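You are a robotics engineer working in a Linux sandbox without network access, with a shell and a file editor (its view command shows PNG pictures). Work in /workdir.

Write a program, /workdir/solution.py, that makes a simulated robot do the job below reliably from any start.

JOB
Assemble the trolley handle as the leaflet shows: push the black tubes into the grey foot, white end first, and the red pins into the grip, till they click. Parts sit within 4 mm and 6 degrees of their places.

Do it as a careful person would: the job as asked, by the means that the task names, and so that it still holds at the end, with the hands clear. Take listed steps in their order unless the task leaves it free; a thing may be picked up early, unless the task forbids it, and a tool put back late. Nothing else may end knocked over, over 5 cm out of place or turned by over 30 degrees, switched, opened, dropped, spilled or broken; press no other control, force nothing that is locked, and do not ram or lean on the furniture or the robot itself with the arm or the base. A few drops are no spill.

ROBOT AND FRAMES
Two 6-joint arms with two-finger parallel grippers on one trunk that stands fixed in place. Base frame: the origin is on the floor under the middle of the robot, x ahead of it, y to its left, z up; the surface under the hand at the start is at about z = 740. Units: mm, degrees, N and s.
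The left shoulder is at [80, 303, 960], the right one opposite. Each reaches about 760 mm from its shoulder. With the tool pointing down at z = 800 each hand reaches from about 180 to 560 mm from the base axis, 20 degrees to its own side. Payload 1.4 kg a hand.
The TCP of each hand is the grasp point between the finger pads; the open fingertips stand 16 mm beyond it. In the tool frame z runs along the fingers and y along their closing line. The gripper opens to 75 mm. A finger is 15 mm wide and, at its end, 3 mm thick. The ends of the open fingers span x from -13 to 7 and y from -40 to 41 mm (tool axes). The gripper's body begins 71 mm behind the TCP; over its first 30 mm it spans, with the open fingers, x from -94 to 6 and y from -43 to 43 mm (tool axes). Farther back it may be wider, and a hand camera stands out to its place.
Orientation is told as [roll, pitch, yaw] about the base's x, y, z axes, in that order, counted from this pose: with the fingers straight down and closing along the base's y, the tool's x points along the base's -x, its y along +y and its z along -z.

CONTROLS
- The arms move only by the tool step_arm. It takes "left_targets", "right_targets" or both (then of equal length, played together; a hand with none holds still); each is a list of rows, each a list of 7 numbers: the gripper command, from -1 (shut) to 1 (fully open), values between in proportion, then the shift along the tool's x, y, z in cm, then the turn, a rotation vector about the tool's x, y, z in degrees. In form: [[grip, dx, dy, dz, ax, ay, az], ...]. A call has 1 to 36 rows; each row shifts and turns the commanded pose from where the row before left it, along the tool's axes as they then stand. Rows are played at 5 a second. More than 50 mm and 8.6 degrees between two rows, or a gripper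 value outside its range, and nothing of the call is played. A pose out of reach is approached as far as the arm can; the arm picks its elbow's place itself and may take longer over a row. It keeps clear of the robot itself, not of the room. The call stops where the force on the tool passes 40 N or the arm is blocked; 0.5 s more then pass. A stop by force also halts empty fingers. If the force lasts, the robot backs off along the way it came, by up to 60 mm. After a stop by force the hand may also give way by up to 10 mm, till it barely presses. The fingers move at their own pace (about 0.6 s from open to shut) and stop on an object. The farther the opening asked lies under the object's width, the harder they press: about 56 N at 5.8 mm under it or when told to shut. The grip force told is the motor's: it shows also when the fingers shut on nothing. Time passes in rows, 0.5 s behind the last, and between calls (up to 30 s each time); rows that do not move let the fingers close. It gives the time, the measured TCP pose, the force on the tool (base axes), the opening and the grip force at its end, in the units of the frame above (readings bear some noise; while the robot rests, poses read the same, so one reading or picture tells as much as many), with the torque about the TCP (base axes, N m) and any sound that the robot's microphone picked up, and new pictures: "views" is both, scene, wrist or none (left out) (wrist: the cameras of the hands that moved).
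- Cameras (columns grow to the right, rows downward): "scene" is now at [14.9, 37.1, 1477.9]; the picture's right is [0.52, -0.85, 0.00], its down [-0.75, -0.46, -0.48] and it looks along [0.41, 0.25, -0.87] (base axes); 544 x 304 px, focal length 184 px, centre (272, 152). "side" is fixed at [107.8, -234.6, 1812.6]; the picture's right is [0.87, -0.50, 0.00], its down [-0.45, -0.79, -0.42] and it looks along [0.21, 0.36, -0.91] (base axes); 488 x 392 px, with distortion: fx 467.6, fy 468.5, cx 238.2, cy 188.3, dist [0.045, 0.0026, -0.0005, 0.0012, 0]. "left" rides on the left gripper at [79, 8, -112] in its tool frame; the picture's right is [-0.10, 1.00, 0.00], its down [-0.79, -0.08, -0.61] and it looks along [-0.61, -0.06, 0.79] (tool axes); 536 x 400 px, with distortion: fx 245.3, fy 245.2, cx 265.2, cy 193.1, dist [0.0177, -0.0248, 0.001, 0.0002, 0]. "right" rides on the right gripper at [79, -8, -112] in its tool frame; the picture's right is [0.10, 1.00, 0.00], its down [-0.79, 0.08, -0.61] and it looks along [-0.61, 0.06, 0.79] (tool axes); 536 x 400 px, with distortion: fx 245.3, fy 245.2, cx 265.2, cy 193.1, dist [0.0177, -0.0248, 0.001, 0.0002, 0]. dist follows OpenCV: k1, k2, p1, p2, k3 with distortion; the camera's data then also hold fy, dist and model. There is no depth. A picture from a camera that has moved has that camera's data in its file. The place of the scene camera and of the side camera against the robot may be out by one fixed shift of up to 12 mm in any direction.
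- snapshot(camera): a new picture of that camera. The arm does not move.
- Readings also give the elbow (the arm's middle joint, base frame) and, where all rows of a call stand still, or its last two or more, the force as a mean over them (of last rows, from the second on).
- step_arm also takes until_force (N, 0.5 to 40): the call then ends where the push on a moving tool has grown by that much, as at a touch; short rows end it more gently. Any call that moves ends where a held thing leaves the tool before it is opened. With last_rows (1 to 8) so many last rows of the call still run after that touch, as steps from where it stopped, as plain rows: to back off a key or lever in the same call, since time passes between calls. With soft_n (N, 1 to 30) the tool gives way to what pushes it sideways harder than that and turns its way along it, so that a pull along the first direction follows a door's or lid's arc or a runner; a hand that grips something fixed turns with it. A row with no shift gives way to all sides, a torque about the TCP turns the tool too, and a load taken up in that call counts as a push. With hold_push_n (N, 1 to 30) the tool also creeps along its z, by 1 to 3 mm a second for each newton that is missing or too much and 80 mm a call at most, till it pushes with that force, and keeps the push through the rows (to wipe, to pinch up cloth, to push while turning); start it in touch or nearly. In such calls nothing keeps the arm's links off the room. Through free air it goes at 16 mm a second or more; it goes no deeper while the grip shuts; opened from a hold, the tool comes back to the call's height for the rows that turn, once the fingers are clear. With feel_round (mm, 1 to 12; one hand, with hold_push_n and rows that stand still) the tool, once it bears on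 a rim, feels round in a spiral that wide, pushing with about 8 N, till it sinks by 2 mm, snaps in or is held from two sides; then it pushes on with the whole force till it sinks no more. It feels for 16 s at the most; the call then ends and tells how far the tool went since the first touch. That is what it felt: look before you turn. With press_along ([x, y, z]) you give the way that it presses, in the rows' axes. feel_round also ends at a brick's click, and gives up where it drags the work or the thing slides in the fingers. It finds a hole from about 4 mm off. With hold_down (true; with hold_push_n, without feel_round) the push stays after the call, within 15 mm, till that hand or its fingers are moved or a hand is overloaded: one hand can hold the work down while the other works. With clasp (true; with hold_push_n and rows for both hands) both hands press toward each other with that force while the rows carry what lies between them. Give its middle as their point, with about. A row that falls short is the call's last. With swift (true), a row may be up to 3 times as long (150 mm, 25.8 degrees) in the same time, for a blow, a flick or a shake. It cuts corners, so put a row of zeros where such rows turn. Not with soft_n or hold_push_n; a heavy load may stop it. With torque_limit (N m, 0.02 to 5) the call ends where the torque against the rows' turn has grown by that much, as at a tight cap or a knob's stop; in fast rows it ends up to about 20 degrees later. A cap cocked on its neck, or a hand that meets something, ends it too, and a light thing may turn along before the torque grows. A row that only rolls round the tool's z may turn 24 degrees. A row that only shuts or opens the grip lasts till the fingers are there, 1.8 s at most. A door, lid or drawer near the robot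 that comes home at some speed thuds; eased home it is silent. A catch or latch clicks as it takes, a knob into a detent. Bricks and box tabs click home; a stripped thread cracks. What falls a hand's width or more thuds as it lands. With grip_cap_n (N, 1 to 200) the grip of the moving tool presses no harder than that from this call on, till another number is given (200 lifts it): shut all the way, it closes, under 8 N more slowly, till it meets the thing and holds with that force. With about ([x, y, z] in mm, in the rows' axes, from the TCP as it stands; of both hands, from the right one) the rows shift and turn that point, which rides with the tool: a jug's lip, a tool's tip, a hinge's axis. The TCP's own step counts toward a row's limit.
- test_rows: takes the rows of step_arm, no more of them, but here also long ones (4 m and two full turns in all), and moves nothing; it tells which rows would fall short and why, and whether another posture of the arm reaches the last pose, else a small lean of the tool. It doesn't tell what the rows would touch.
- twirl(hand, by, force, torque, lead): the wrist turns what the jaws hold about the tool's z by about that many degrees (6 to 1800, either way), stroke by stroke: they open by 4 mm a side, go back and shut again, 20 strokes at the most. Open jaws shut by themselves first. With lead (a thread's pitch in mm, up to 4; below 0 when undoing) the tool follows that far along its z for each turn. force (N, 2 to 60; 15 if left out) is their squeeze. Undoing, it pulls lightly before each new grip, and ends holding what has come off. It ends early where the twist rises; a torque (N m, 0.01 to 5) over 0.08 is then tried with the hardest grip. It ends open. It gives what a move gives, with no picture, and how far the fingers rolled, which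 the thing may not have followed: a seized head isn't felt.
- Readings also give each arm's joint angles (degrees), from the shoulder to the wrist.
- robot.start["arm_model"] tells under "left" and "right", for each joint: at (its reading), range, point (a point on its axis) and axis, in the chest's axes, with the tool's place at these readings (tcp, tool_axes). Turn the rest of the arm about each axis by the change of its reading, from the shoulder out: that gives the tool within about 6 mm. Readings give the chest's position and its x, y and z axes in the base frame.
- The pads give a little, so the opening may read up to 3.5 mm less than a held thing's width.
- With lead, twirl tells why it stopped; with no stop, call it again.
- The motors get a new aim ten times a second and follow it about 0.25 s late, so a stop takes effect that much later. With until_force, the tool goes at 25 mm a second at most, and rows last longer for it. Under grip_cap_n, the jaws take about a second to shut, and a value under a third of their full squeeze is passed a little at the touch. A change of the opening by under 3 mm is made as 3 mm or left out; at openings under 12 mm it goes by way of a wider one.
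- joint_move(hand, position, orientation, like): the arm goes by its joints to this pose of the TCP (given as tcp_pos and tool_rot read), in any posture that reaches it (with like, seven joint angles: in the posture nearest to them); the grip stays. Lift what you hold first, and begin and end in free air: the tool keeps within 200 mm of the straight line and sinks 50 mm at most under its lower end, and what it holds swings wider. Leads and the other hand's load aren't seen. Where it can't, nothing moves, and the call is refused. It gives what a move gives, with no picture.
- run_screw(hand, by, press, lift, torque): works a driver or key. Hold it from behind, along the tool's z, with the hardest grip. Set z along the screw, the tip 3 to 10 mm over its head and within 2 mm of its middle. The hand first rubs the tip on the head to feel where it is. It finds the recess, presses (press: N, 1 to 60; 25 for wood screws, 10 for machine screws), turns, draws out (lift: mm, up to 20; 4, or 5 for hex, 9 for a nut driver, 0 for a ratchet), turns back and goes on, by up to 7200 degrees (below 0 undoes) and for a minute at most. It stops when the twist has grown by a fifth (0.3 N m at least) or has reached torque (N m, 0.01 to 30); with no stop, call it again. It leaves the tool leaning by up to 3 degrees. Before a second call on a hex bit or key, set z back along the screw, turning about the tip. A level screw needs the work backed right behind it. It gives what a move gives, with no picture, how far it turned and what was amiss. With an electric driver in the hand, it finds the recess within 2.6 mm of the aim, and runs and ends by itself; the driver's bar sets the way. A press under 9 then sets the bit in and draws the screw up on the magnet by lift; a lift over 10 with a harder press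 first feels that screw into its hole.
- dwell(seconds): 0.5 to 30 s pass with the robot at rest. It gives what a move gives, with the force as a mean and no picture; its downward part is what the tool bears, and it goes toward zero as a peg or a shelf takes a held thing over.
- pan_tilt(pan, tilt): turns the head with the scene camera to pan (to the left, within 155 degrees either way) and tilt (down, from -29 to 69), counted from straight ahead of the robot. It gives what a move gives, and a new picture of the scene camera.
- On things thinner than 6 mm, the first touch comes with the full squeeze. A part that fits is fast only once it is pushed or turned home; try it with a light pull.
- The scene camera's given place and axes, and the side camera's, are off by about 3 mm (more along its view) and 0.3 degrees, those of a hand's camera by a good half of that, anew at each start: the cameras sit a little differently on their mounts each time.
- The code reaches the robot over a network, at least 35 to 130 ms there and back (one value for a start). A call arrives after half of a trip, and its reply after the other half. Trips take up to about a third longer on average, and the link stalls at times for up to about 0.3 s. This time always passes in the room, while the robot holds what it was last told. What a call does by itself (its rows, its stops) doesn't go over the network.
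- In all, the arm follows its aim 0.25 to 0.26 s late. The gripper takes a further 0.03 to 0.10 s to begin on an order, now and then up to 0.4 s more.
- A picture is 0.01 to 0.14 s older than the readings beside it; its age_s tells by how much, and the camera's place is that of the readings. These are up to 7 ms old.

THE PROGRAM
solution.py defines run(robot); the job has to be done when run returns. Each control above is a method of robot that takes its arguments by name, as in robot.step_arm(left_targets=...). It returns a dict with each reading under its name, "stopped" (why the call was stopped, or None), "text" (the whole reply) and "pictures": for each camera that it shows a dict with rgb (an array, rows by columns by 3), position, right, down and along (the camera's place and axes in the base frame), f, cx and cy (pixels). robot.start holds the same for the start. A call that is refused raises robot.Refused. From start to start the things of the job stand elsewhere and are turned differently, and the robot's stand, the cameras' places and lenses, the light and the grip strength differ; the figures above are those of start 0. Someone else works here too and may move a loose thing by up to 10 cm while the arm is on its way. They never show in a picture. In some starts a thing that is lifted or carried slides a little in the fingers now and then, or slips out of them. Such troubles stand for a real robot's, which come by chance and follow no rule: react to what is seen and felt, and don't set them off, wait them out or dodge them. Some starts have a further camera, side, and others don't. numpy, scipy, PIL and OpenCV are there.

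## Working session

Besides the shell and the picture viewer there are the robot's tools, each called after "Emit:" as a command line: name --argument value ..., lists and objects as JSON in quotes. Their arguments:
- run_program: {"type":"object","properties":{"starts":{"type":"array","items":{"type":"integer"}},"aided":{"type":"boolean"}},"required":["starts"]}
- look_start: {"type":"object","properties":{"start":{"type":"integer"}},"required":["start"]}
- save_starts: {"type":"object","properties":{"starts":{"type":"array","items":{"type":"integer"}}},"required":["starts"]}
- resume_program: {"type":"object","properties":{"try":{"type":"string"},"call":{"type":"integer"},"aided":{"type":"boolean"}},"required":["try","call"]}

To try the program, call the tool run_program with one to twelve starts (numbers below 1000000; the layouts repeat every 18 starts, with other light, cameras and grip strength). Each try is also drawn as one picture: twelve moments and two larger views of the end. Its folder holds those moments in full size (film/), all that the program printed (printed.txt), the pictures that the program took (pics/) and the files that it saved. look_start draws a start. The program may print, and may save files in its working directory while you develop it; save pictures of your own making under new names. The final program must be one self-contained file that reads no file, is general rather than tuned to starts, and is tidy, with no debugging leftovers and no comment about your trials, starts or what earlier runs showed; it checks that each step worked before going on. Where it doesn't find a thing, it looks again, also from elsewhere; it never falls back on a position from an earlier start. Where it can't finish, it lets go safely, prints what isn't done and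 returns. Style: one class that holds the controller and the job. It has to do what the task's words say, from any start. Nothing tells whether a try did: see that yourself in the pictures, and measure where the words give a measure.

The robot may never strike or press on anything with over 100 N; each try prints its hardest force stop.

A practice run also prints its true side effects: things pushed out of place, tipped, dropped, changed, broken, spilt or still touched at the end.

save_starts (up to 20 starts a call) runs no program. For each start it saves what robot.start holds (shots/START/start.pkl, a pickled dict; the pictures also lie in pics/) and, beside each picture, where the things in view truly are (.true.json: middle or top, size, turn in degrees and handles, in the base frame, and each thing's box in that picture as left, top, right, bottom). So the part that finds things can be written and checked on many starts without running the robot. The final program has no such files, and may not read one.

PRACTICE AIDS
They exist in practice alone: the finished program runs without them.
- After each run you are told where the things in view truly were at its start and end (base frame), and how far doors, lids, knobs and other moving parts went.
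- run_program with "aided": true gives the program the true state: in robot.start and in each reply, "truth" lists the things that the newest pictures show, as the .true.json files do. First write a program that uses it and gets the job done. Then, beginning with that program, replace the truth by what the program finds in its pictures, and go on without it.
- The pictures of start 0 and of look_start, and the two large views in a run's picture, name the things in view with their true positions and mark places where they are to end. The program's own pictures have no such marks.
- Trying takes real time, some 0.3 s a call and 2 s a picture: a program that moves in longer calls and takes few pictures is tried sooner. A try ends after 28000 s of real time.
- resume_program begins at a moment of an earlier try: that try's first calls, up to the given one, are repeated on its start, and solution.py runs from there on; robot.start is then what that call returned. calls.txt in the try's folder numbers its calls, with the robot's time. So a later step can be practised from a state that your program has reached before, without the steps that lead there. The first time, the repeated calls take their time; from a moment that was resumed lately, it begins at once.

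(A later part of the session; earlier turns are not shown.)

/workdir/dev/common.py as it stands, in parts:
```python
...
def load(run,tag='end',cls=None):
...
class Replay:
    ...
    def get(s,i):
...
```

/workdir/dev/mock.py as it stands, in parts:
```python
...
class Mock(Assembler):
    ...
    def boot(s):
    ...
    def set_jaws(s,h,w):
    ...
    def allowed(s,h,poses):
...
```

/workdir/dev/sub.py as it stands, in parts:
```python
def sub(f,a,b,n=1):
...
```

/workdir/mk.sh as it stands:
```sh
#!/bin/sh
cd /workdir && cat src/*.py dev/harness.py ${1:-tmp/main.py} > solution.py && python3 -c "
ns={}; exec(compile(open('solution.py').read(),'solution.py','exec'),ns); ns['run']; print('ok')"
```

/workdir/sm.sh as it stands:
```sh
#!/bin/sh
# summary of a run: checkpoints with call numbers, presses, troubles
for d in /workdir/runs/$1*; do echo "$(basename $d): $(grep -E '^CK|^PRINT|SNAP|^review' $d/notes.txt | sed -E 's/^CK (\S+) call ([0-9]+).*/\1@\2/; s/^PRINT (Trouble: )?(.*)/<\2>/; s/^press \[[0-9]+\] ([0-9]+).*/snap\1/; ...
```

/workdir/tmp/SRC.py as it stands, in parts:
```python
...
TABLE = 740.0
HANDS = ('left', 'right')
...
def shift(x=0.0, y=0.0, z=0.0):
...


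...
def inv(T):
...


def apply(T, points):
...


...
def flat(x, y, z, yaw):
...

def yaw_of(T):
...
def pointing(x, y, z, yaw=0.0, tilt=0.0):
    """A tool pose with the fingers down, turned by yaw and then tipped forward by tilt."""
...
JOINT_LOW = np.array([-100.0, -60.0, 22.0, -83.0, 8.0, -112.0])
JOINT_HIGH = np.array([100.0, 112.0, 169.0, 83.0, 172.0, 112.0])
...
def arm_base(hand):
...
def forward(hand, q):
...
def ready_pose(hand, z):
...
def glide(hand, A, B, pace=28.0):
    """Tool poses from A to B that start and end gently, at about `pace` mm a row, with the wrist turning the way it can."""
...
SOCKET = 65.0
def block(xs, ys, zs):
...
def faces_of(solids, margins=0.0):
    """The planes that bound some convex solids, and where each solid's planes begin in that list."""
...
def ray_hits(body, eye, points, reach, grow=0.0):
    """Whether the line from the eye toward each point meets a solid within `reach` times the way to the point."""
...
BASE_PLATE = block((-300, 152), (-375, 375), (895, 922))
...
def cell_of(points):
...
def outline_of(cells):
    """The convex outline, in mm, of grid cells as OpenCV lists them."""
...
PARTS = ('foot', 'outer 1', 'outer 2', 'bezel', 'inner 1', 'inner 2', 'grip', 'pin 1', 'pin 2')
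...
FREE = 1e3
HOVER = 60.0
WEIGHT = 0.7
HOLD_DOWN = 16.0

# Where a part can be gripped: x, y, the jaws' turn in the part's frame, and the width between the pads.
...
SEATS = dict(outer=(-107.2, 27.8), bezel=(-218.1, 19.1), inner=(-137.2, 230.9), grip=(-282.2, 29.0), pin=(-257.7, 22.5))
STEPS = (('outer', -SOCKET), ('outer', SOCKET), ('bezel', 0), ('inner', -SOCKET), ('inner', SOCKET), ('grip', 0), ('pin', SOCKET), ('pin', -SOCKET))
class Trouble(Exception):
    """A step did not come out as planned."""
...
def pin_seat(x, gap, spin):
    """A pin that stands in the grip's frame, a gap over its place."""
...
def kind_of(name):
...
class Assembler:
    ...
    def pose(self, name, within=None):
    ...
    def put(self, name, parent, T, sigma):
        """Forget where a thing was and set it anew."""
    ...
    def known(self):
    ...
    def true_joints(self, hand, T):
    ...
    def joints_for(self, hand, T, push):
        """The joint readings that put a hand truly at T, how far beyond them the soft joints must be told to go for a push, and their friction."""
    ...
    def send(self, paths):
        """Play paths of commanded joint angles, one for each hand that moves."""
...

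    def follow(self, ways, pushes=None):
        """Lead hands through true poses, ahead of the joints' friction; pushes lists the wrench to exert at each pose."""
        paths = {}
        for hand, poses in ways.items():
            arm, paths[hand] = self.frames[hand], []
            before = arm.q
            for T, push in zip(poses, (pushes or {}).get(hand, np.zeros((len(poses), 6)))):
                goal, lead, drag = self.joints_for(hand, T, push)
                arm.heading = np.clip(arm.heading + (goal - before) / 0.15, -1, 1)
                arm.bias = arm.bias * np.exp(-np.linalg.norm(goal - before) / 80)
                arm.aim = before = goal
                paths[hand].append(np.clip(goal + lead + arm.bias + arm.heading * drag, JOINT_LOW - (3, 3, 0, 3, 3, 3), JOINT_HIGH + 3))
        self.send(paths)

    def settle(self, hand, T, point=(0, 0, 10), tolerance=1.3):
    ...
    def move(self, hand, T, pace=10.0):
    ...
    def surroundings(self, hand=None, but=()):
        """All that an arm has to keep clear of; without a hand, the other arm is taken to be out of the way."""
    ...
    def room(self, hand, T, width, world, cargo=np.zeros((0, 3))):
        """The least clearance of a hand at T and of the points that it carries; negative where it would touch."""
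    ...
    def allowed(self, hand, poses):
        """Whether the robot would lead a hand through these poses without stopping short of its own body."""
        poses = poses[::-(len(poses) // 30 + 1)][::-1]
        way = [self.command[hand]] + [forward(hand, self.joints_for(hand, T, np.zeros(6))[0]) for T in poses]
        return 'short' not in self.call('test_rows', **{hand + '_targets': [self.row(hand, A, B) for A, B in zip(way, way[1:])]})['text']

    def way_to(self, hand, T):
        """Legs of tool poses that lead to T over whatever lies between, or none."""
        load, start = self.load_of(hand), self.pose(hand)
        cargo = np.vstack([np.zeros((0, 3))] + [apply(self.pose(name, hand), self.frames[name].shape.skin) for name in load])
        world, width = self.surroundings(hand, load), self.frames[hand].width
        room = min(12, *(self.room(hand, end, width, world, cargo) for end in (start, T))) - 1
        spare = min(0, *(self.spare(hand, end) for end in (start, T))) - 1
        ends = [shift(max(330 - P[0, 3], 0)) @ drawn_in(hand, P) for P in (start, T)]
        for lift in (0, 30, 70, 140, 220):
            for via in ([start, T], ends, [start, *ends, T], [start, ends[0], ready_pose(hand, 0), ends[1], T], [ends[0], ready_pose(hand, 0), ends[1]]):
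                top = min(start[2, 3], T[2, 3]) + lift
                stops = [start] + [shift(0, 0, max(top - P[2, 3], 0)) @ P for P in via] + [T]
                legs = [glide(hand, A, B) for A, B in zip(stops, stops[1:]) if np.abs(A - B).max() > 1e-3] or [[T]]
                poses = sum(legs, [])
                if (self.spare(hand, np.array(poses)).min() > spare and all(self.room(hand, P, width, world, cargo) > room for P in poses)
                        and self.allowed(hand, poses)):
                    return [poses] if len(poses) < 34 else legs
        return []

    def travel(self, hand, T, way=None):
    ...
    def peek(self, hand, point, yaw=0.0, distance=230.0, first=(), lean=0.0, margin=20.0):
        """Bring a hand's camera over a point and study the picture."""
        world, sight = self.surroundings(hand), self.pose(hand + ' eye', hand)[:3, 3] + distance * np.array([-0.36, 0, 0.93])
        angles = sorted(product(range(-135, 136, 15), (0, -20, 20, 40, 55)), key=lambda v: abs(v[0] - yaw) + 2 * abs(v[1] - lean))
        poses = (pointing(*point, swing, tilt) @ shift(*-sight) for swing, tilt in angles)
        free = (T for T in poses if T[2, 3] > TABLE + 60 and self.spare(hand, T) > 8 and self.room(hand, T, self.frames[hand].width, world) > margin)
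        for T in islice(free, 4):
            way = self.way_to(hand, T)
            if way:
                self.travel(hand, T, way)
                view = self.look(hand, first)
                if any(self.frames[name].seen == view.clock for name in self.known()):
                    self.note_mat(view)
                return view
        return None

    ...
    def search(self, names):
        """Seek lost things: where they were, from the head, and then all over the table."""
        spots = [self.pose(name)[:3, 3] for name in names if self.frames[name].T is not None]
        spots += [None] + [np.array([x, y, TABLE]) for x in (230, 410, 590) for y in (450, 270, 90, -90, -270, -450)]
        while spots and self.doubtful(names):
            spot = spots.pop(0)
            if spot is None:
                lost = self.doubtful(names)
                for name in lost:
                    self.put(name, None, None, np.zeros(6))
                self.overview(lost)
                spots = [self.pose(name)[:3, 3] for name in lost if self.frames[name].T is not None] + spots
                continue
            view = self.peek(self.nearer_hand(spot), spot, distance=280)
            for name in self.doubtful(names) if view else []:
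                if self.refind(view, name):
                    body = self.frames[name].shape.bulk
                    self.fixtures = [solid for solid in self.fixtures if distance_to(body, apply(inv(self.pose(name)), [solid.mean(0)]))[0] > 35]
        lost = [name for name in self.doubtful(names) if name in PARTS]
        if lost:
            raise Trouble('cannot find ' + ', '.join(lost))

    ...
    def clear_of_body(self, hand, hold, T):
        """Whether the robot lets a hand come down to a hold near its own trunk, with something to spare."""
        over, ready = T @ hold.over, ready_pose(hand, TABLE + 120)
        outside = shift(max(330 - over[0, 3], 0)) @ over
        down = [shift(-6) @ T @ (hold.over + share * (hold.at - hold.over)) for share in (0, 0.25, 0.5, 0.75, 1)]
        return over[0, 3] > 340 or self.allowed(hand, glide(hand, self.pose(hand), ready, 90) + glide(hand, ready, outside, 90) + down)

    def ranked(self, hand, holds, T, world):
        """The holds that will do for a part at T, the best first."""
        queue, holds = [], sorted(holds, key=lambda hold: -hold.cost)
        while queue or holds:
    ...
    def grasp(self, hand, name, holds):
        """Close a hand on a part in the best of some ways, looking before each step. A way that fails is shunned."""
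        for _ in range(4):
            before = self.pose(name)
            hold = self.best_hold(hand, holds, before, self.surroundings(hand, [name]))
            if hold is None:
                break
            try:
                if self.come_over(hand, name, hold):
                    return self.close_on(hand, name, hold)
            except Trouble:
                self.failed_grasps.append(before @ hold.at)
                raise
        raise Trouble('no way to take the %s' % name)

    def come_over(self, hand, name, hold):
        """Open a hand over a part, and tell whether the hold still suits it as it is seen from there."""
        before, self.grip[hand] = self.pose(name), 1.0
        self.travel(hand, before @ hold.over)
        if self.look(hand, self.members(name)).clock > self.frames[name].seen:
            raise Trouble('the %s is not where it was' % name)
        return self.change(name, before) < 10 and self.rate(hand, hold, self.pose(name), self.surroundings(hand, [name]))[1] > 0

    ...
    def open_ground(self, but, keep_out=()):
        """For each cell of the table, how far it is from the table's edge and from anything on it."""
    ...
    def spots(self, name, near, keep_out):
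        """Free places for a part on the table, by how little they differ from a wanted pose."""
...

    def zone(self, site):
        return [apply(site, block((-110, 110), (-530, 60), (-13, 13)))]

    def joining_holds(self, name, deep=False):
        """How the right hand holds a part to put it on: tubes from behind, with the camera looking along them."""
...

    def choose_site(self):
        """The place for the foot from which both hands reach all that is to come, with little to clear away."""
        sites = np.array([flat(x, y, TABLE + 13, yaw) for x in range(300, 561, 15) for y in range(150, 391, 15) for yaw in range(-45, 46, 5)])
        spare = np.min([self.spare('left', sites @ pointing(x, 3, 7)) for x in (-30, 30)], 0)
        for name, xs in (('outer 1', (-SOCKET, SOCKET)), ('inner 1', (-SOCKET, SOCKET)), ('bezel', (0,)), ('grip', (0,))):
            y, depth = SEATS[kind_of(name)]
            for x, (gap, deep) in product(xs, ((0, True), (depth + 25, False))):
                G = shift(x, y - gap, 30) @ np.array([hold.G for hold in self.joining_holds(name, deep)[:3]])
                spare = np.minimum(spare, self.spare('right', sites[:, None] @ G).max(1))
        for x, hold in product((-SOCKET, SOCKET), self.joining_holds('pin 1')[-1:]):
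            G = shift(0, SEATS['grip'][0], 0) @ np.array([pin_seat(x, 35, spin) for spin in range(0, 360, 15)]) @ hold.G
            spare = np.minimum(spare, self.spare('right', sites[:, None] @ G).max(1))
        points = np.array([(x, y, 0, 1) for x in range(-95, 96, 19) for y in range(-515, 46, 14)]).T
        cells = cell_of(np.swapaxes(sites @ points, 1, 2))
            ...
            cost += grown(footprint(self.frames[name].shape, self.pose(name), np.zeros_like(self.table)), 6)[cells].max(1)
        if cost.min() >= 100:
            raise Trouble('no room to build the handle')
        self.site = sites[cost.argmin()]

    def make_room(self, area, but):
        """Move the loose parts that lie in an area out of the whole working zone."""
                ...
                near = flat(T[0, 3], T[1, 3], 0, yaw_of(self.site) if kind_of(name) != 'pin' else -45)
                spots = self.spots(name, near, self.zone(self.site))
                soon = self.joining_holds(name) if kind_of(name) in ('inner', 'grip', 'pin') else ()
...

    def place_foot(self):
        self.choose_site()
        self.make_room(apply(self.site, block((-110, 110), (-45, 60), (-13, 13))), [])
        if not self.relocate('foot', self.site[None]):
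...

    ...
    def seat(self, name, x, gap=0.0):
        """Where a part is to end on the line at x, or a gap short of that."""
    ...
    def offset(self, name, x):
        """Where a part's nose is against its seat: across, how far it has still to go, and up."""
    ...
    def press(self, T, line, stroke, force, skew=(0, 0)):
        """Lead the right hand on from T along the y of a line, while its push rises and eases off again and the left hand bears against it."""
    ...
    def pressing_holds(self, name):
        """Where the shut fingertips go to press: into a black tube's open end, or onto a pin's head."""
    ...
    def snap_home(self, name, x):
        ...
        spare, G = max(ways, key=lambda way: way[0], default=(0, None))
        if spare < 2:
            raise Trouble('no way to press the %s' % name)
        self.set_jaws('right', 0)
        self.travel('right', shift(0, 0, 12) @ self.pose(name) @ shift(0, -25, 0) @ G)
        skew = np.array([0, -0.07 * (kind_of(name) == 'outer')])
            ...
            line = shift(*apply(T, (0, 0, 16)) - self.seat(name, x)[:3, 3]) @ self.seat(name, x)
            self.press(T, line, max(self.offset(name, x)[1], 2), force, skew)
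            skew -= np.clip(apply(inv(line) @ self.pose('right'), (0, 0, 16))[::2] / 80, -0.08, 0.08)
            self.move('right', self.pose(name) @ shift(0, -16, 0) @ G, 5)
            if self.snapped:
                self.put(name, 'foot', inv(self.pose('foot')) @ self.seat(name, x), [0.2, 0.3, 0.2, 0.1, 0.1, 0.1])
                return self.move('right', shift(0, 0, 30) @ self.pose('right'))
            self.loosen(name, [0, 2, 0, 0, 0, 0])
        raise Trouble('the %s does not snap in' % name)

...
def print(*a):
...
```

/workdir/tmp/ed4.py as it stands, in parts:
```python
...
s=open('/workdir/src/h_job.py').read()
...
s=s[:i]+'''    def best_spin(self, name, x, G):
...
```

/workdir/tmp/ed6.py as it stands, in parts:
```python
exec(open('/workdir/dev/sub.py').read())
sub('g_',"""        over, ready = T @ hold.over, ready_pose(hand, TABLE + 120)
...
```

```bash
cd /workdir && cp -r src tmp/src_033 && cat dev/sub.py && cat > tmp/e1.py <<'E'
exec(open('/workdir/dev/sub.py').read())
sub('f_','''    def follow(self, ways, pushes=None):
        """Lead hands through true poses, ahead of the joints' friction; pushes lists the wrench to exert at each pose."""
        paths = {}
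        for hand, poses in ways.items():
            arm, paths[hand] = self.frames[hand], []
            before = arm.q
            for T, push in zip(poses, (pushes or {}).get(hand, np.zeros((len(poses), 6)))):
                goal, lead, drag = self.joints_for(hand, T, push)
                arm.heading = np.clip(arm.heading + (goal - before) / 0.15, -1, 1)
                arm.bias = arm.bias * np.exp(-np.linalg.norm(goal - before) / 80)
                arm.aim = before = goal
                paths[hand].append(np.clip(goal + lead + arm.bias + arm.heading * drag, JOINT_LOW - (3, 3, 0, 3, 3, 3), JOINT_HIGH + 3))
        self.send(paths)
''','''    def commands(self, hand, poses, pushes=None):
        """The joint commands that lead a hand through true poses, ahead of the joints' friction, and the state that they leave it in."""
        arm, path = self.frames[hand], []
        aim, heading, bias = arm.q, arm.heading, arm.bias
        for T, push in zip(poses, np.zeros((len(poses), 6)) if pushes is None else pushes):
            goal, lead, drag = self.joints_for(hand, T, push)
            aim, heading, bias = goal, np.clip(heading + (goal - aim) / 0.15, -1, 1), bias * np.exp(-np.linalg.norm(goal - aim) / 80)
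            path.append(np.clip(goal + lead + bias + heading * drag, JOINT_LOW - (3, 3, 0, 3, 3, 3), JOINT_HIGH + 3))
        return path, (aim, heading, bias)

    def follow(self, ways, pushes=None):
        """Lead hands through true poses; pushes lists the wrench to exert at each pose."""
        paths = {}
        for hand, poses in ways.items():
            arm = self.frames[hand]
            paths[hand], (arm.aim, arm.heading, arm.bias) = self.commands(hand, poses, (pushes or {}).get(hand))
        self.send(paths)
''')
sub('f_','''        poses = poses[::-(len(poses) // 30 + 1)][::-1]
        way = [self.command[hand]] + [forward(hand, self.joints_for(hand, T, np.zeros(6))[0]) for T in poses]
''','''        path = self.commands(hand, poses)[0][::-(len(poses) // 35 + 1)][::-1]
        way = [self.command[hand]] + [forward(hand, q) for q in path]
''')
sub('g_','''        world, sight = self.surroundings(hand), self.pose(hand + ' eye', hand)[:3, 3] + distance * np.array([-0.36, 0, 0.93])
        angles = sorted(product(range(-135, 136, 15), (0, -20, 20, 40, 55)), key=lambda v: abs(v[0] - yaw) + 2 * abs(v[1] - lean))
        poses = (pointing(*point, swing, tilt) @ shift(*-sight) for swing, tilt in angles)
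        free = (T for T in poses if T[2, 3] > TABLE + 60 and self.spare(hand, T) > 8 and self.room(hand, T, self.frames[hand].width, world) > margin)
        for T in islice(free, 4):
''','''        world, plate, eye = self.surroundings(hand), faces_of([BASE_PLATE]), self.pose(hand + ' eye', hand)[:3, 3]
        angles = sorted(product(range(-135, 136, 15), (0, -20, 20, 40, 55)), key=lambda v: abs(v[0] - yaw) + 2 * abs(v[1] - lean))
        poses = (pointing(*point, swing, tilt) @ shift(*-eye - distance * np.array([-0.36, 0, 0.93])) for swing, tilt in angles)
        poses = (T for T in poses if T[2, 3] > TABLE + 60 and not ray_hits(plate, apply(T, eye), point[None], 1, 20)[0])
        free = (T for T in poses if self.spare(hand, T) > 8 and self.room(hand, T, self.frames[hand].width, world) > margin)
        for T in islice(free, 5):
''')
sub('g_','''for x in (230, 410, 590) for y in (450, 270, 90, -90, -270, -450)]''','''for x in (195, 385, 575) for y in (450, 270, 90, -90, -270, -450)]''')
sub('g_','''        over, ready = T @ hold.over, ready_pose(hand, TABLE + 120)
        outside = shift(max(330 - over[0, 3], 0)) @ over
        down = [shift(-6) @ T @ (hold.over + share * (hold.at - hold.over)) for share in (0, 0.25, 0.5, 0.75, 1)]
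        return over[0, 3] > 340 or self.allowed(hand, glide(hand, self.pose(hand), ready, 90) + glide(hand, ready, outside, 90) + down)
''','''        over, ready = T @ hold.over, ready_pose(hand, TABLE + 120)
        if over[0, 3] > NEAR_BODY:
            return True
        if abs(self.frames[hand].width - NARROW) > 4:
            self.set_jaws(hand, NARROW)
        down = [shift(-5) @ T @ (hold.over + share * (hold.at - hold.over)) for share in np.linspace(0, 1, 7)]
        return self.allowed(hand, glide(hand, self.pose(hand), ready, 90) + glide(hand, ready, shift(NEAR_BODY - over[0, 3]) @ over, 90) + down)
''')
sub('g_','''        before, self.grip[hand] = self.pose(name), 1.0
        self.travel(hand, before @ hold.over)
''','''        before = self.pose(name)
        if (before @ hold.over)[0, 3] > NEAR_BODY:
            self.grip[hand] = 1.0
        self.travel(hand, before @ hold.over)
''')
sub('d_','''HOVER = 60.0
''','''HOVER = 60.0
NEAR_BODY = 335.0
NARROW = 50.0
''')
sub('f_','''shift(max(330 - P[0, 3], 0))''','''shift(max(NEAR_BODY - P[0, 3], 0))''')
sub('h_','''    def choose_site(self):
        """The place for the foot from which both hands reach all that is to come, with little to clear away."""
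        sites = np.array([flat(x, y, TABLE + 13, yaw) for x in range(300, 561, 15) for y in range(150, 391, 15) for yaw in range(-45, 46, 5)])
        spare = np.min([self.spare('left', sites @ pointing(x, 3, 7)) for x in (-30, 30)], 0)
        for name, xs in (('outer 1', (-SOCKET, SOCKET)), ('inner 1', (-SOCKET, SOCKET)), ('bezel', (0,)), ('grip', (0,))):
            y, depth = SEATS[kind_of(name)]
            for x, (gap, deep) in product(xs, ((0, True), (depth + 25, False))):
                G = shift(x, y - gap, 30) @ np.array([hold.G for hold in self.joining_holds(name, deep)[:3]])
                spare = np.minimum(spare, self.spare('right', sites[:, None] @ G).max(1))
        for x, hold in product((-SOCKET, SOCKET), self.joining_holds('pin 1')[-1:]):
            G = shift(0, SEATS['grip'][0], 0) @ np.array([pin_seat(x, 35, spin) for spin in range(0, 360, 15)]) @ hold.G
            spare = np.minimum(spare, self.spare('right', sites[:, None] @ G).max(1))
''','''    def stations(self):
        """Where the hands have to go during the assembly: for each step the hand, and the poses that would do in the foot's frame."""
        steps = [('left', [pointing(x, 3, 7)]) for x in (-30, 30)]
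        for kind, x in STEPS:
            name, (y, depth) = next(name for name in PARTS if kind_of(name) == kind), SEATS[kind]
            if kind == 'pin':
                G = self.joining_holds(name)[-1].G
                steps.append(('right', [shift(0, SEATS['grip'][0], 0) @ pin_seat(x, 35, spin) @ G for spin in range(0, 360, 15)]))
                continue
            for gap, deep in ((0, True), (depth + 25, False)):
                steps.append(('right', [shift(x, y - gap, 30) @ hold.G for hold in self.joining_holds(name, deep)[:3]]))
            if kind == 'outer':
                steps.append(('right', [shift(x, y, 15) @ G for G in self.pressing_holds(name)]))
        return [(hand, np.array(poses)) for hand, poses in steps]

    def choose_site(self):
        """The place for the foot from which both hands reach all that is to come, with little to clear away."""
        sites = np.array([flat(x, y, TABLE + 13, yaw) for x in range(300, 561, 15) for y in range(75, 391, 15) for yaw in range(-55, 46, 5)])
        stations = [(hand, poses, self.spare(hand, sites[:, None] @ poses)) for hand, poses in self.stations()]
        spare = np.min([spares.max(1) for _, _, spares in stations], 0)
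''')
sub('h_','''        if cost.min() >= 100:
            raise Trouble('no room to build the handle')
        self.site = sites[cost.argmin()]
''','''        world = self.surroundings(None, PARTS)
        for k in np.argsort(cost)[:(cost < 100).sum()]:
            if all(any(self.room(hand, T, 40, world) > 12 for T in sites[k] @ poses[spares[k] > 5]) for hand, poses, spares in stations):
                return sites[k]
        raise Trouble('no room to build the handle')
''')
sub('h_','''        self.choose_site()
''','''        self.site = self.choose_site()
''')
sub('h_','''self.spots(name, near, self.zone(self.site))''','''self.spots(name, near, [area, apply(self.site, block((-110, 110), (-530, 60), (-13, 13)))])''')
sub('h_','''    def zone(self, site):
        return [apply(site, block((-110, 110), (-530, 60), (-13, 13)))]

''','')
sub('h_','''        if spare < 2:
            raise Trouble('no way to press the %s' % name)
''','''        if spare < 2:
            self.make_room(apply(self.seat(name, x), block((-50, 130), (-260, -115), (-13, 13))), [])
            raise Trouble('no way to press the %s' % name)
''')
sub('h_','''            self.press(T, line, max(self.offset(name, x)[1], 2), force, skew)
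            skew -=''','''            try:
                self.press(T, line, max(self.offset(name, x)[1], 2), force, skew)
            finally:
                if self.snapped:
                    self.put(name, 'foot', inv(self.pose('foot')) @ self.seat(name, x), [0.2, 0.3, 0.2, 0.1, 0.1, 0.1])
                    thing.home = True
            skew -=''')
sub('h_','''            if self.snapped:
                self.put(name, 'foot', inv(self.pose('foot')) @ self.seat(name, x), [0.2, 0.3, 0.2, 0.1, 0.1, 0.1])
                return self.move(''','''            if self.snapped:
                return self.move(''')
E
python3 tmp/e1.py && ./mk.sh && cat > tmp/t1.py <<'E'
exec(open('/workdir/dev/mock.py').read())
for r in sorted(glob.glob('/workdir/runs/03[023]*/ck_survey.pkl')):
    a=load(os.path.dirname(r),'survey',Mock).boot(); t=time.process_time()
    old=[l for l in open(os.path.dirname(r)+'/notes.txt') if l.startswith('site')]
    try: s=a.choose_site(); print(r[14:27],s[:2,3],round(yaw_of(s)),round(time.process_time()-t,1),old)
    except Trouble as e: print(r,e)
E
python3 tmp/t1.py
```

```text
def sub(f,a,b,n=1):
    f=f if '/' in f else [g for g in __import__('glob').glob('/workdir/src/*.py') if g.split('/')[-1].startswith(f)][0]
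    s=open(f).read(); assert s.count(a)>=1,(f,a); assert n==0 or s.count(a)==n,(f,a,s.count(a)); open(f,'w').write(s.replace(a,b))
ok
030_start3/ck [495. 240.] -5 0.9 ['site [495. 240. 753.] -5.0\n']
030_start4/ck [450. 270.] 0 0.7 ['site [450. 270. 753.] -0.0\n']
030_start5/ck [465. 135.] 0 0.8 ['site [390. 300. 753.] -5.0\n']
030_start6/ck [480. 195.] 0 0.7 ['site [480. 195. 753.] -0.0\n']
032_start0/ck [420. 225.] 5 1.0 ['site [420. 225. 753.] 5.0\n']
032_start1/ck [450. 300.] -10 0.7 ['site [450. 300. 753.] -10.0\n']
032_start2/ck [465. 225.] 5 0.9 ['site [465. 225. 753.] 5.0\n']
032_start4/ck [450. 270.] 0 0.7 ['site [450. 270. 753.] -0.0\n']
032_start8/ck [450. 285.] -10 0.9 ['site [450. 285. 753.] -10.0\n']
032_start9/ck [465. 255.] -5 0.8 ['site [465. 255. 753.] -5.0\n']
033_start0/ck [420. 240.] 5 0.9 ['site [420. 210. 753.] 5.0\n']
033_start11/c [420. 240.] 0 0.9 ['site [420. 210. 753.] -0.0\n']
033_start12/c [450. 255.] -5 0.7 ['site [450. 255. 753.] -5.0\n']
033_start13/c [420. 330.] -5 0.8 ['site [420. 315. 753.] -5.0\n']
033_start14/c [420. 315.] -5 0.7 ['site [420. 315. 753.] -5.0\n']
033_start15/c [435. 315.] -5 0.8 ['site [435. 165. 753.] 10.0\n']
033_start16/c [450. 210.] 5 0.8 ['site [450. 210. 753.] 5.0\n']
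```

Emit:
run_program --starts '[7,10,15,17,5]' --aided true

```text
start 7: the program ran to its end; ended at 1179 s after 958 calls; force stops 0; side effects: none; picture: runs/034_start7/film.png
truly, at the start (base frame, mm): handle foot middle [381.0, 379.0, 753.0], turned 36.0 degrees; guide bezel middle [419.0, 513.0, 753.0], turned -26.0 degrees; inner tube middle [182.0, -19.0, 747.0], turned 10.0 degrees; inner tube middle [250.0, -33.0, 747.0], turned -3.0 degrees; hand grip middle [372.0, 79.0, 753.0], turned -71.0 degrees; outer tube middle [196.0, 387.0, 749.0], turned -1.0 degrees; outer tube middle [252.0, 335.0, 749.0], turned 4.0 degrees; lock pin middle [498.0, -97.0, 748.0], turned 102.0 degrees; lock pin middle [498.0, 63.0, 748.0], turned 4.0 degrees; pin block middle [228.0, -265.0, 750.0], turned -90.0 degrees
truly, at the end (base frame, mm): handle foot middle [422.0, 330.0, 753.0], turned -9.0 degrees; guide bezel middle [388.0, 112.0, 753.0], turned -8.0 degrees; inner tube middle [465.0, 183.0, 753.0], turned -9.0 degrees; inner tube middle [337.0, 204.0, 753.0], turned -9.0 degrees; hand grip middle [378.0, 50.0, 753.0], turned -99.0 degrees; outer tube middle [470.0, 214.0, 753.0], turned -9.0 degrees; outer tube middle [341.0, 234.0, 753.0], turned -9.0 degrees; lock pin middle [447.0, 64.0, 759.0], turned -131.0 degrees; lock pin middle [318.0, 86.0, 759.0], turned -79.0 degrees; pin block middle [228.0, -265.0, 750.0], turned -90.0 degrees
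DONE

start 10: the program ran to its end; ended at 1074 s after 3088 calls; force stops 0; side effects: none; picture: runs/034_start10/film.png
truly, at the start (base frame, mm): handle foot middle [379.0, 319.0, 753.0], turned 10.0 degrees; guide bezel middle [391.0, 522.0, 753.0], turned 19.0 degrees; inner tube middle [304.0, 19.0, 747.0], turned -5.0 degrees; inner tube middle [176.0, -14.0, 747.0], turned 2.0 degrees; hand grip middle [437.0, -21.0, 753.0], turned 20.0 degrees; outer tube middle [183.0, 254.0, 749.0], turned -9.0 degrees; outer tube middle [255.0, 330.0, 749.0], turned 3.0 degrees; lock pin middle [459.0, -223.0, 748.0], turned -142.0 degrees; lock pin middle [233.0, -139.0, 748.0], turned -55.0 degrees; pin block middle [228.0, -265.0, 750.0], turned -90.0 degrees; leaflet middle [657.0, 147.0, 873.0], turned -79.0 degrees
truly, at the end (base frame, mm): handle foot middle [372.0, 328.0, 753.0], turned 6.0 degrees; guide bezel middle [395.0, 112.0, 753.0], turned 6.0 degrees; inner tube middle [322.0, 185.0, 753.0], turned 6.0 degrees; inner tube middle [176.0, -14.0, 747.0], turned 2.0 degrees; hand grip middle [461.0, -298.0, 753.0], turned -85.0 degrees; outer tube middle [318.0, 215.0, 753.0], turned 6.0 degrees; outer tube middle [448.0, 228.0, 753.0], turned 6.0 degrees; lock pin middle [456.0, -261.0, 748.0], turned -67.0 degrees; lock pin middle [233.0, -139.0, 748.0], turned -55.0 degrees; pin block middle [228.0, -265.0, 750.0], turned -90.0 degrees
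Trouble: cannot get the inner 2 into the right hand
Trouble: cannot get the inner 2 into the right hand
Trouble: cannot get the inner 2 into the right hand
Trouble: cannot get the inner 2 into the right hand
Trouble: cannot get the inner 2 into the right hand
Trouble: cannot get the inner 2 into the right hand
Trouble: cannot get the inner 2 into the right hand
Trouble: cannot get the inner 2 into the right hand
EXC Trouble('cannot get the inner 2 into the right hand') drive:1959 > body:1995 > attempt:1856 > fit_next:1875 > join:1826 > enter:1782 > fetch:1593

start 15: the program ran to its end; ended at 1247 s after 837 calls; force stops 0; side effects: none; picture: runs/034_start15/film.png
truly, at the start (base frame, mm): handle foot middle [428.0, 387.0, 753.0], turned -32.0 degrees; guide bezel middle [426.0, 530.0, 753.0], turned 2.0 degrees; inner tube middle [256.0, 17.0, 747.0], turned -5.0 degrees; inner tube middle [313.0, -43.0, 747.0], turned -1.0 degrees; hand grip middle [416.0, 110.0, 753.0], turned 21.0 degrees; outer tube middle [253.0, 312.0, 749.0], turned -3.0 degrees; outer tube middle [306.0, 340.0, 749.0], turned 3.0 degrees; lock pin middle [362.0, -189.0, 748.0], turned -67.0 degrees; lock pin middle [418.0, -309.0, 748.0], turned 136.0 degrees; pin block middle [278.0, -265.0, 750.0], turned -90.0 degrees; leaflet middle [673.0, 33.0, 873.0], turned -77.0 degrees
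truly, at the end (base frame, mm): handle foot middle [393.0, 323.0, 753.0], turned 6.0 degrees; guide bezel middle [418.0, 105.0, 753.0], turned 7.0 degrees; inner tube middle [344.0, 179.0, 753.0], turned 7.0 degrees; inner tube middle [473.0, 194.0, 753.0], turned 6.0 degrees; hand grip middle [425.0, 42.0, 753.0], turned -83.0 degrees; outer tube middle [341.0, 209.0, 753.0], turned 6.0 degrees; outer tube middle [470.0, 224.0, 753.0], turned 6.0 degrees; lock pin middle [487.0, 75.0, 760.0], turned -75.0 degrees; lock pin middle [357.0, 60.0, 759.0], turned 157.0 degrees; pin block middle [278.0, -265.0, 750.0], turned -90.0 degrees
DONE

start 17: the program ran to its end; ended at 159 s after 103 calls; force stops 0; side effects: none; picture: runs/034_start17/film.png
truly, at the start (base frame, mm): handle foot middle [687.0, 54.0, 753.0], turned -26.0 degrees; guide bezel middle [781.0, 163.0, 753.0], turned -68.0 degrees; inner tube middle [247.0, -85.0, 747.0], turned -38.0 degrees; inner tube middle [332.0, -188.0, 747.0], turned -59.0 degrees; hand grip middle [278.0, -545.0, 753.0], turned -36.0 degrees; outer tube middle [513.0, 173.0, 749.0], turned -51.0 degrees; outer tube middle [602.0, 176.0, 749.0], turned -45.0 degrees; lock pin middle [538.0, -194.0, 748.0], turned 140.0 degrees; lock pin middle [416.0, -220.0, 748.0], turned -164.0 degrees; leaflet middle [728.0, -265.0, 873.0], turned -140.0 degrees
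truly, at the end (base frame, mm): handle foot middle [687.0, 54.0, 753.0], turned -26.0 degrees; guide bezel middle [781.0, 163.0, 753.0], turned -68.0 degrees; inner tube middle [247.0, -85.0, 747.0], turned -38.0 degrees; inner tube middle [332.0, -188.0, 747.0], turned -59.0 degrees; hand grip middle [278.0, -545.0, 753.0], turned -36.0 degrees; outer tube middle [513.0, 173.0, 749.0], turned -51.0 degrees; outer tube middle [602.0, 176.0, 749.0], turned -45.0 degrees; lock pin middle [538.0, -194.0, 748.0], turned 140.0 degrees; lock pin middle [416.0, -220.0, 748.0], turned -164.0 degrees; tape measure middle [382.0, -735.0, 773.0], turned -110.0 degrees; leaflet middle [728.0, -265.0, 873.0], turned -140.0 degrees
Trouble: no room to build the handle
Trouble: no room to build the handle
Trouble: no room to build the handle
Trouble: no room to build the handle
Trouble: no room to build the handle
Trouble: no room to build the handle
Trouble: no room to build the handle
Trouble: no room to build the handle
EXC Trouble('no room to build the handle') drive:1959 > body:1992 > attempt:1856 > place_foot:1577 > choose_site:1562

start 5: the program ran to its end; ended at 1232 s after 846 calls; force stops 0; side effects: none; picture: runs/034_start5/film.png
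truly, at the start (base frame, mm): handle foot middle [463.0, 338.0, 753.0], turned 18.0 degrees; guide bezel middle [390.0, 504.0, 753.0], turned 17.0 degrees; inner tube middle [242.0, -12.0, 747.0], turned 9.0 degrees; inner tube middle [359.0, -69.0, 747.0], turned 10.0 degrees; hand grip middle [443.0, -338.0, 753.0], turned 66.0 degrees; outer tube middle [242.0, 363.0, 749.0], turned 5.0 degrees; outer tube middle [324.0, 217.0, 749.0], turned -2.0 degrees; lock pin middle [476.0, -121.0, 748.0], turned 160.0 degrees; lock pin middle [377.0, 107.0, 748.0], turned -169.0 degrees; pin block middle [278.0, -265.0, 750.0], turned -90.0 degrees
truly, at the end (base frame, mm): handle foot middle [396.0, 309.0, 753.0], turned 1.0 degrees; guide bezel middle [400.0, 91.0, 753.0], turned 1.0 degrees; inner tube middle [334.0, 171.0, 753.0], turned 1.0 degrees; inner tube middle [464.0, 173.0, 753.0], turned 1.0 degrees; hand grip middle [402.0, 26.0, 753.0], turned -89.0 degrees; outer tube middle [333.0, 201.0, 753.0], turned 1.0 degrees; outer tube middle [463.0, 203.0, 753.0], turned 1.0 degrees; lock pin middle [337.0, 51.0, 760.0], turned -120.0 degrees; lock pin middle [467.0, 53.0, 760.0], turned -95.0 degrees; pin block middle [278.0, -265.0, 750.0], turned -90.0 degrees
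DONE
```

```bash
cd /workdir && ./sm.sh 034 | cut -c1-420; cat > tmp/t10.py <<'E'
exec(open('/workdir/dev/mock.py').read())
from collections import Counter
a=load('034_start10','end',Mock).boot()
for n in a.known(): print(n,a.pose(n)[:3,3],round(yaw_of(a.pose(n))),a.frames[n].line,a.frames[n].parent)
L=a.log
c=Counter()
import re
for n,name,kw,r in L[-330:]:
    if name=='test_rows':
        h=list(kw)[0]; rows=kw[h]; m=re.search(r'row (\d+): ([^;]*); short by (\S+)',r['text'])
        c[(h,m and int(m[1])-len(rows),m and m[2])]+=1
print(c)
name='inner 2'; world,now=a.surroundings(None,[name]),a.pose(name)
holds=a.holds(name,leans=(0, 8, -8, 16, -16, 22, -22))
for hand in HANDS:
    R=list(a.ranked(hand,holds,now,world)); print(hand,len(holds),len(R))
    for k,h in enumerate(R):
        if k%25==0 or k>len(R)-3: T=now@h.at; print(k,round(h.total,1),h.opening,T[:3,3],T[:3,2].round(2).tolist(),a.true_joints(hand,T))
E
python3 tmp/t10.py
```

```text
034_start10: survey@47 foot@137 snap18 0outer@487 snap23 1outer@624 rbe0.4 2bezel@688 rin0.9 3inner@772 <cannot get the inner 2 into the right hand> <cannot get the inner 2 into the right hand> <cannot get the inner 2 into the right hand> <cannot get the inner 2 into the right hand> <cannot get the inner 2 into the right hand> <cannot get the inner 2 into the right hand> <cannot get the inner 2 into the right hand> <
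034_start15: survey@39 foot@110 snap27 0outer@261 snap18 1outer@398 rbe1.1 2bezel@471 rin1.2 3inner@551 rin0.7 4inner@628 rgr-1.7 5grip@685 snap18 6pin@761 snap18 7pin@823 rbe0.1 rgr-2.1 rpi-0.6 rpi-0.3 inspect@835 <DONE> end@837 
034_start17: survey@103 <no room to build the handle> <no room to build the handle> <no room to build the handle> <no room to build the handle> <no room to build the handle> <no room to build the handle> <no room to build the handle> <no room to build the handle> <EXC Trouble('no room to build the handle') drive:1959 > body:1992 > attempt:1856 > place_foot:1577 > choose_site:1562> end@103 
034_start5: survey@39 foot@115 snap18 0outer@267 snap18 1outer@347 rbe0.6 2bezel@421 rin0.8 3inner@491 rin0.8 4inner@599 rgr0.5 5grip@677 snap13 6pin@739 snap18 7pin@832 rbe0.2 rgr-0.1 rpi0.1 rpi-0.2 inspect@844 <DONE> end@846 
034_start7: survey@50 foot@70 snap18 0outer@150 snap18 1outer@361 rbe1.7 2bezel@450 rin1.5 3inner@514 rin0.6 4inner@754 rgr-1.2 5grip@813 snap13 6pin@880 snap18 7pin@944 rbe1.5 rgr-1.5 rpi-0.3 rpi-0.7 inspect@956 <DONE> end@958 
foot [373.6 336.9 753. ] 6 None None
outer 1 [449.4 236.6 752.8] 6 65.0 foot
outer 2 [319.8 223.7 752.9] 6 -65.0 foot
bezel [395.8 120.2 753. ] 6 0 foot
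inner 1 [323.  193.1 752.9] 6 -65.0 foot
inner 2 [174.9  37.8 746.7] 2 None None
grip [ 460.7 -288.6  753. ] 5 None None
pin 1 [ 233.2 -130.6  747.5] 36 None None
pin 2 [ 457.3 -252.7  746.9] -61 None None
block [ 227.8 -256.8  750. ] 0 None None
Counter({('right_targets', -6, "the arm would meet the robot's body"): 163, ('left_targets', -9, 'the arm would meet the other arm'): 42, ('left_targets', -6, 'the arm would meet the other arm'): 40, ('left_targets', -8, 'the arm would meet the other arm'): 34, ('left_targets', -6, "the arm would meet the robot's body"): 26, ('right_targets', -5, "the arm would meet the robot's body"): 15, ('left_targets', -7, 'the arm would meet the other arm'): 10})
left 756 76
0 18.5 43 [179.1   7.9 760.1] [-0.27, -0.01, -0.96] [ 65.8  41.2 103.7  41.9  74.  -23.2]
25 25.9 43 [181.5 -18.8 761.5] [-0.35, -0.27, -0.9] [ 61.8  37.6 110.3  28.   62.8 -22.1]
50 29.8 43 [174.6 164.7 761.4] [-0.3, -0.51, -0.8] [ 30.4  13.9 154.6  13.1  52.7 -51.8]
74 37.2 29 [177.5  77.2 760.6] [-0.26, -0.65, -0.71] [ 44.   19.4 153.2 -12.3  48.4 -27.9]
75 38.2 29 [177.3  61.1 760.7] [-0.25, 0.49, -0.83] [ 68.9  57.4  86.8  69.8  85.5 -25.2]
right 756 67
0 22.0 43 [182.4 -82.  760. ] [-0.27, -0.01, -0.96] [ 59.   29.3 125.5  34.4  75.7 -34.3]
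25 27.4 43 [181.8 -28.8 761.3] [-0.34, 0.49, -0.8] [ 51.9  24.  137.3   6.8  54.3 -30.3]
50 31.3 29 [180.5 -25.3 760.9] [-0.27, 0.25, -0.93] [ 59.9  27.  126.9  21.4  67.8 -29.1]
65 37.4 43 [182.4 -45.1 761.3] [-0.3, -0.51, -0.8] [ 68.   58.9  84.3  73.1  84.  -32.4]
66 42.1 29 [183.8 -91.2 760.6] [-0.31, 0.63, -0.71] [ 36.9  18.3 152.7  -1.   45.5 -42.8]
```

```bash
cd /workdir && cat > dev/plan_map.py <<'E'
def plan_map(a,extra=(),sc=0.7,out='/workdir/tmp/v.png'):
    W,H=int(1700*sc),int(1100*sc); im=np.full((H,W,3),255,np.uint8)
    def px(p): p=np.asarray(p); return np.c_[(850-p[:,1])*sc,(1050-p[:,0])*sc].astype(np.int32)
    def poly(p,c,t=-1):
        h=cv2.convexHull(px(p)); cv2.fillConvexPoly(im,h,c) if t<0 else cv2.polylines(im,[h],True,c,t)
    poly(outline_of(cv2.findNonZero(a.table)),(240,220,190))
    for w in a.walls: poly(w,(120,120,120),2)
    for f in a.fixtures: poly(f,(150,200,150))
    poly(BASE_PLATE,(0,0,0),1)
    for n in a.known():
        for s in a.frames[n].shape.bulk.solids: poly(apply(a.pose(n),s),(0,0,200) if 'pin' in n else (70,70,70))
    for e in extra: poly(e,(0,140,255),1)
    for h in HANDS:
        c=tuple(px([arm_base(h)[:2,3]])[0].tolist()); cv2.circle(im,c,4,(255,0,0),-1); cv2.circle(im,c,int(600*sc),(255,150,150),1)
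    cv2.imwrite(out,im)
E
cat > tmp/t17.py <<'E'
exec(open('/workdir/dev/mock.py').read()); exec(open('/workdir/dev/plan_map.py').read())
a=load('034_start17','end',Mock).boot()
for n in a.known(): print(n,a.pose(n)[:3,3],round(yaw_of(a.pose(n))),a.frames[n].seen,a.frames[n].missed)
self=a
sites = np.array([flat(x, y, TABLE + 13, yaw) for x in range(300, 661, 15) for y in range(-30, 391, 15) for yaw in range(-70, 46, 5)])
stations = [(hand, poses, self.spare(hand, sites[:, None] @ poses)) for hand, poses in self.stations()]
S=np.array([spares.max(1) for _, _, spares in stations]); spare=S.min(0)
points = np.array([(x, y, 0, 1) for x in range(-95, 96, 19) for y in range(-515, 46, 14)]).T
cells = cell_of(np.swapaxes(sites @ points, 1, 2))
room = self.open_ground(PARTS)[cells].min(1)
k=np.argsort(-np.minimum(spare,room/2))[:8]
world = self.surroundings(None, PARTS)
for i in k: print(sites[i][:2,3],round(yaw_of(sites[i])),room[i].round(),S[:,i].round().astype(int).tolist(),[int(max([self.room(hand, T, 40, world) for T in sites[i] @ poses[spares[i] > 5]],default=-99)) for hand, poses, spares in stations])
plan_map(a,[apply(sites[i],block((-95,95),(-515,46),[0])) for i in k[:2]])
E
python3 tmp/t17.py; grep -c . runs/034_start17/notes.txt; head -20 runs/034_start17/notes.txt
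```

```text
foot [689.5  51.  753. ] -27 155.7 -1.0
outer 1 [515.  170.6 749. ] -51 152.0 -1.0
outer 2 [604.  173.3 749. ] -45 152.0 -1.0
bezel [783.4 160.  753. ] -68 152.0 -1.0
inner 1 [ 333.8 -191.5  746.5] -59 155.7 -1.0
inner 2 [249.3 -87.7 746.5] -38 125.1 -1.0
grip [ 278.2 -546.7  753. ] 54 128.5 -1.0
pin 1 [ 417.2 -222.8  747.9] -74 128.5 -1.0
pin 2 [ 540.2 -196.7  747.9] -130 159.3 -1.0
[435.  15.] -5 14.0 [29, 7, 40, 37, 36, 40, 33, 41, 53, 49, 40, 9, 36, 13, 47, 47, 38, 25] [78, 78, 105, 105, 46, 22, 13, -13, 66, 38, 111, 107, 23, 0, 39, 36, 45, 45]
[420.   0.] -10 12.0 [30, 8, 32, 27, 32, 44, 36, 41, 47, 48, 31, 10, 39, 14, 49, 50, 31, 16] [78, 78, 98, 97, 40, 58, 37, 22, 80, 77, 101, 75, 41, 44, 72, 63, 45, 45]
[405. -15.] -15 10.0 [30, 8, 24, 18, 23, 48, 39, 38, 50, 45, 23, 9, 42, 14, 42, 41, 29, 13] [78, 78, 71, 58, 14, 70, 72, 45, 86, 77, 62, 25, 70, 89, 65, 51, 45, 31]
[420.   0.] -5 14.0 [30, 12, 36, 33, 36, 39, 31, 40, 48, 46, 35, 5, 34, 10, 46, 46, 33, 25] [78, 78, 105, 105, 46, 36, 13, 0, 66, 50, 111, -99, 28, 12, 51, 51, 45, 45]
[390. -30.] -20 9.0 [30, 6, 17, 11, 13, 43, 38, 36, 40, 40, 15, 5, 42, 13, 41, 41, 22, 8] [78, 78, 31, 14, 9, 91, 99, 46, 55, 67, 18, -10, 98, 66, 55, 36, 45, -11]
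[405. -15.] -10 12.0 [30, 12, 27, 24, 31, 42, 33, 40, 49, 50, 27, 4, 37, 10, 49, 49, 30, 13] [78, 78, 85, 83, 29, 58, 49, 30, 72, 65, 86, -99, 48, 56, 66, 73, 45, 34]
[405. -15.] -20 9.0 [30, 3, 21, 14, 13, 47, 42, 36, 45, 39, 19, 11, 46, 17, 40, 40, 26, 11] [78, -99, 46, 28, 9, 87, 90, 46, 70, 55, 33, -2, 90, 87, 63, 51, 45, 6]
[420.   0.] -15 10.0 [30, 3, 28, 22, 24, 50, 41, 38, 49, 49, 27, 15, 45, 17, 46, 44, 30, 16] [78, -99, 79, 73, 22, 71, 60, 40, 78, 69, 77, 42, 61, 75, 77, 66, 45, 45]
30
[0 0s] survey
[0 0s] overview
[36 68s] search
[36 68s] overview
CK survey call 103 t 159.3
PRINT Trouble: no room to build the handle
[103 159s] recover
[103 159s] search
PRINT Trouble: no room to build the handle
[103 159s] recover
[103 159s] search
PRINT Trouble: no room to build the handle
[103 159s] recover
[103 159s] search
PRINT Trouble: no room to build the handle
[103 159s] recover
[103 159s] search
PRINT Trouble: no room to build the handle
[103 159s] recover
[103 159s] search
```

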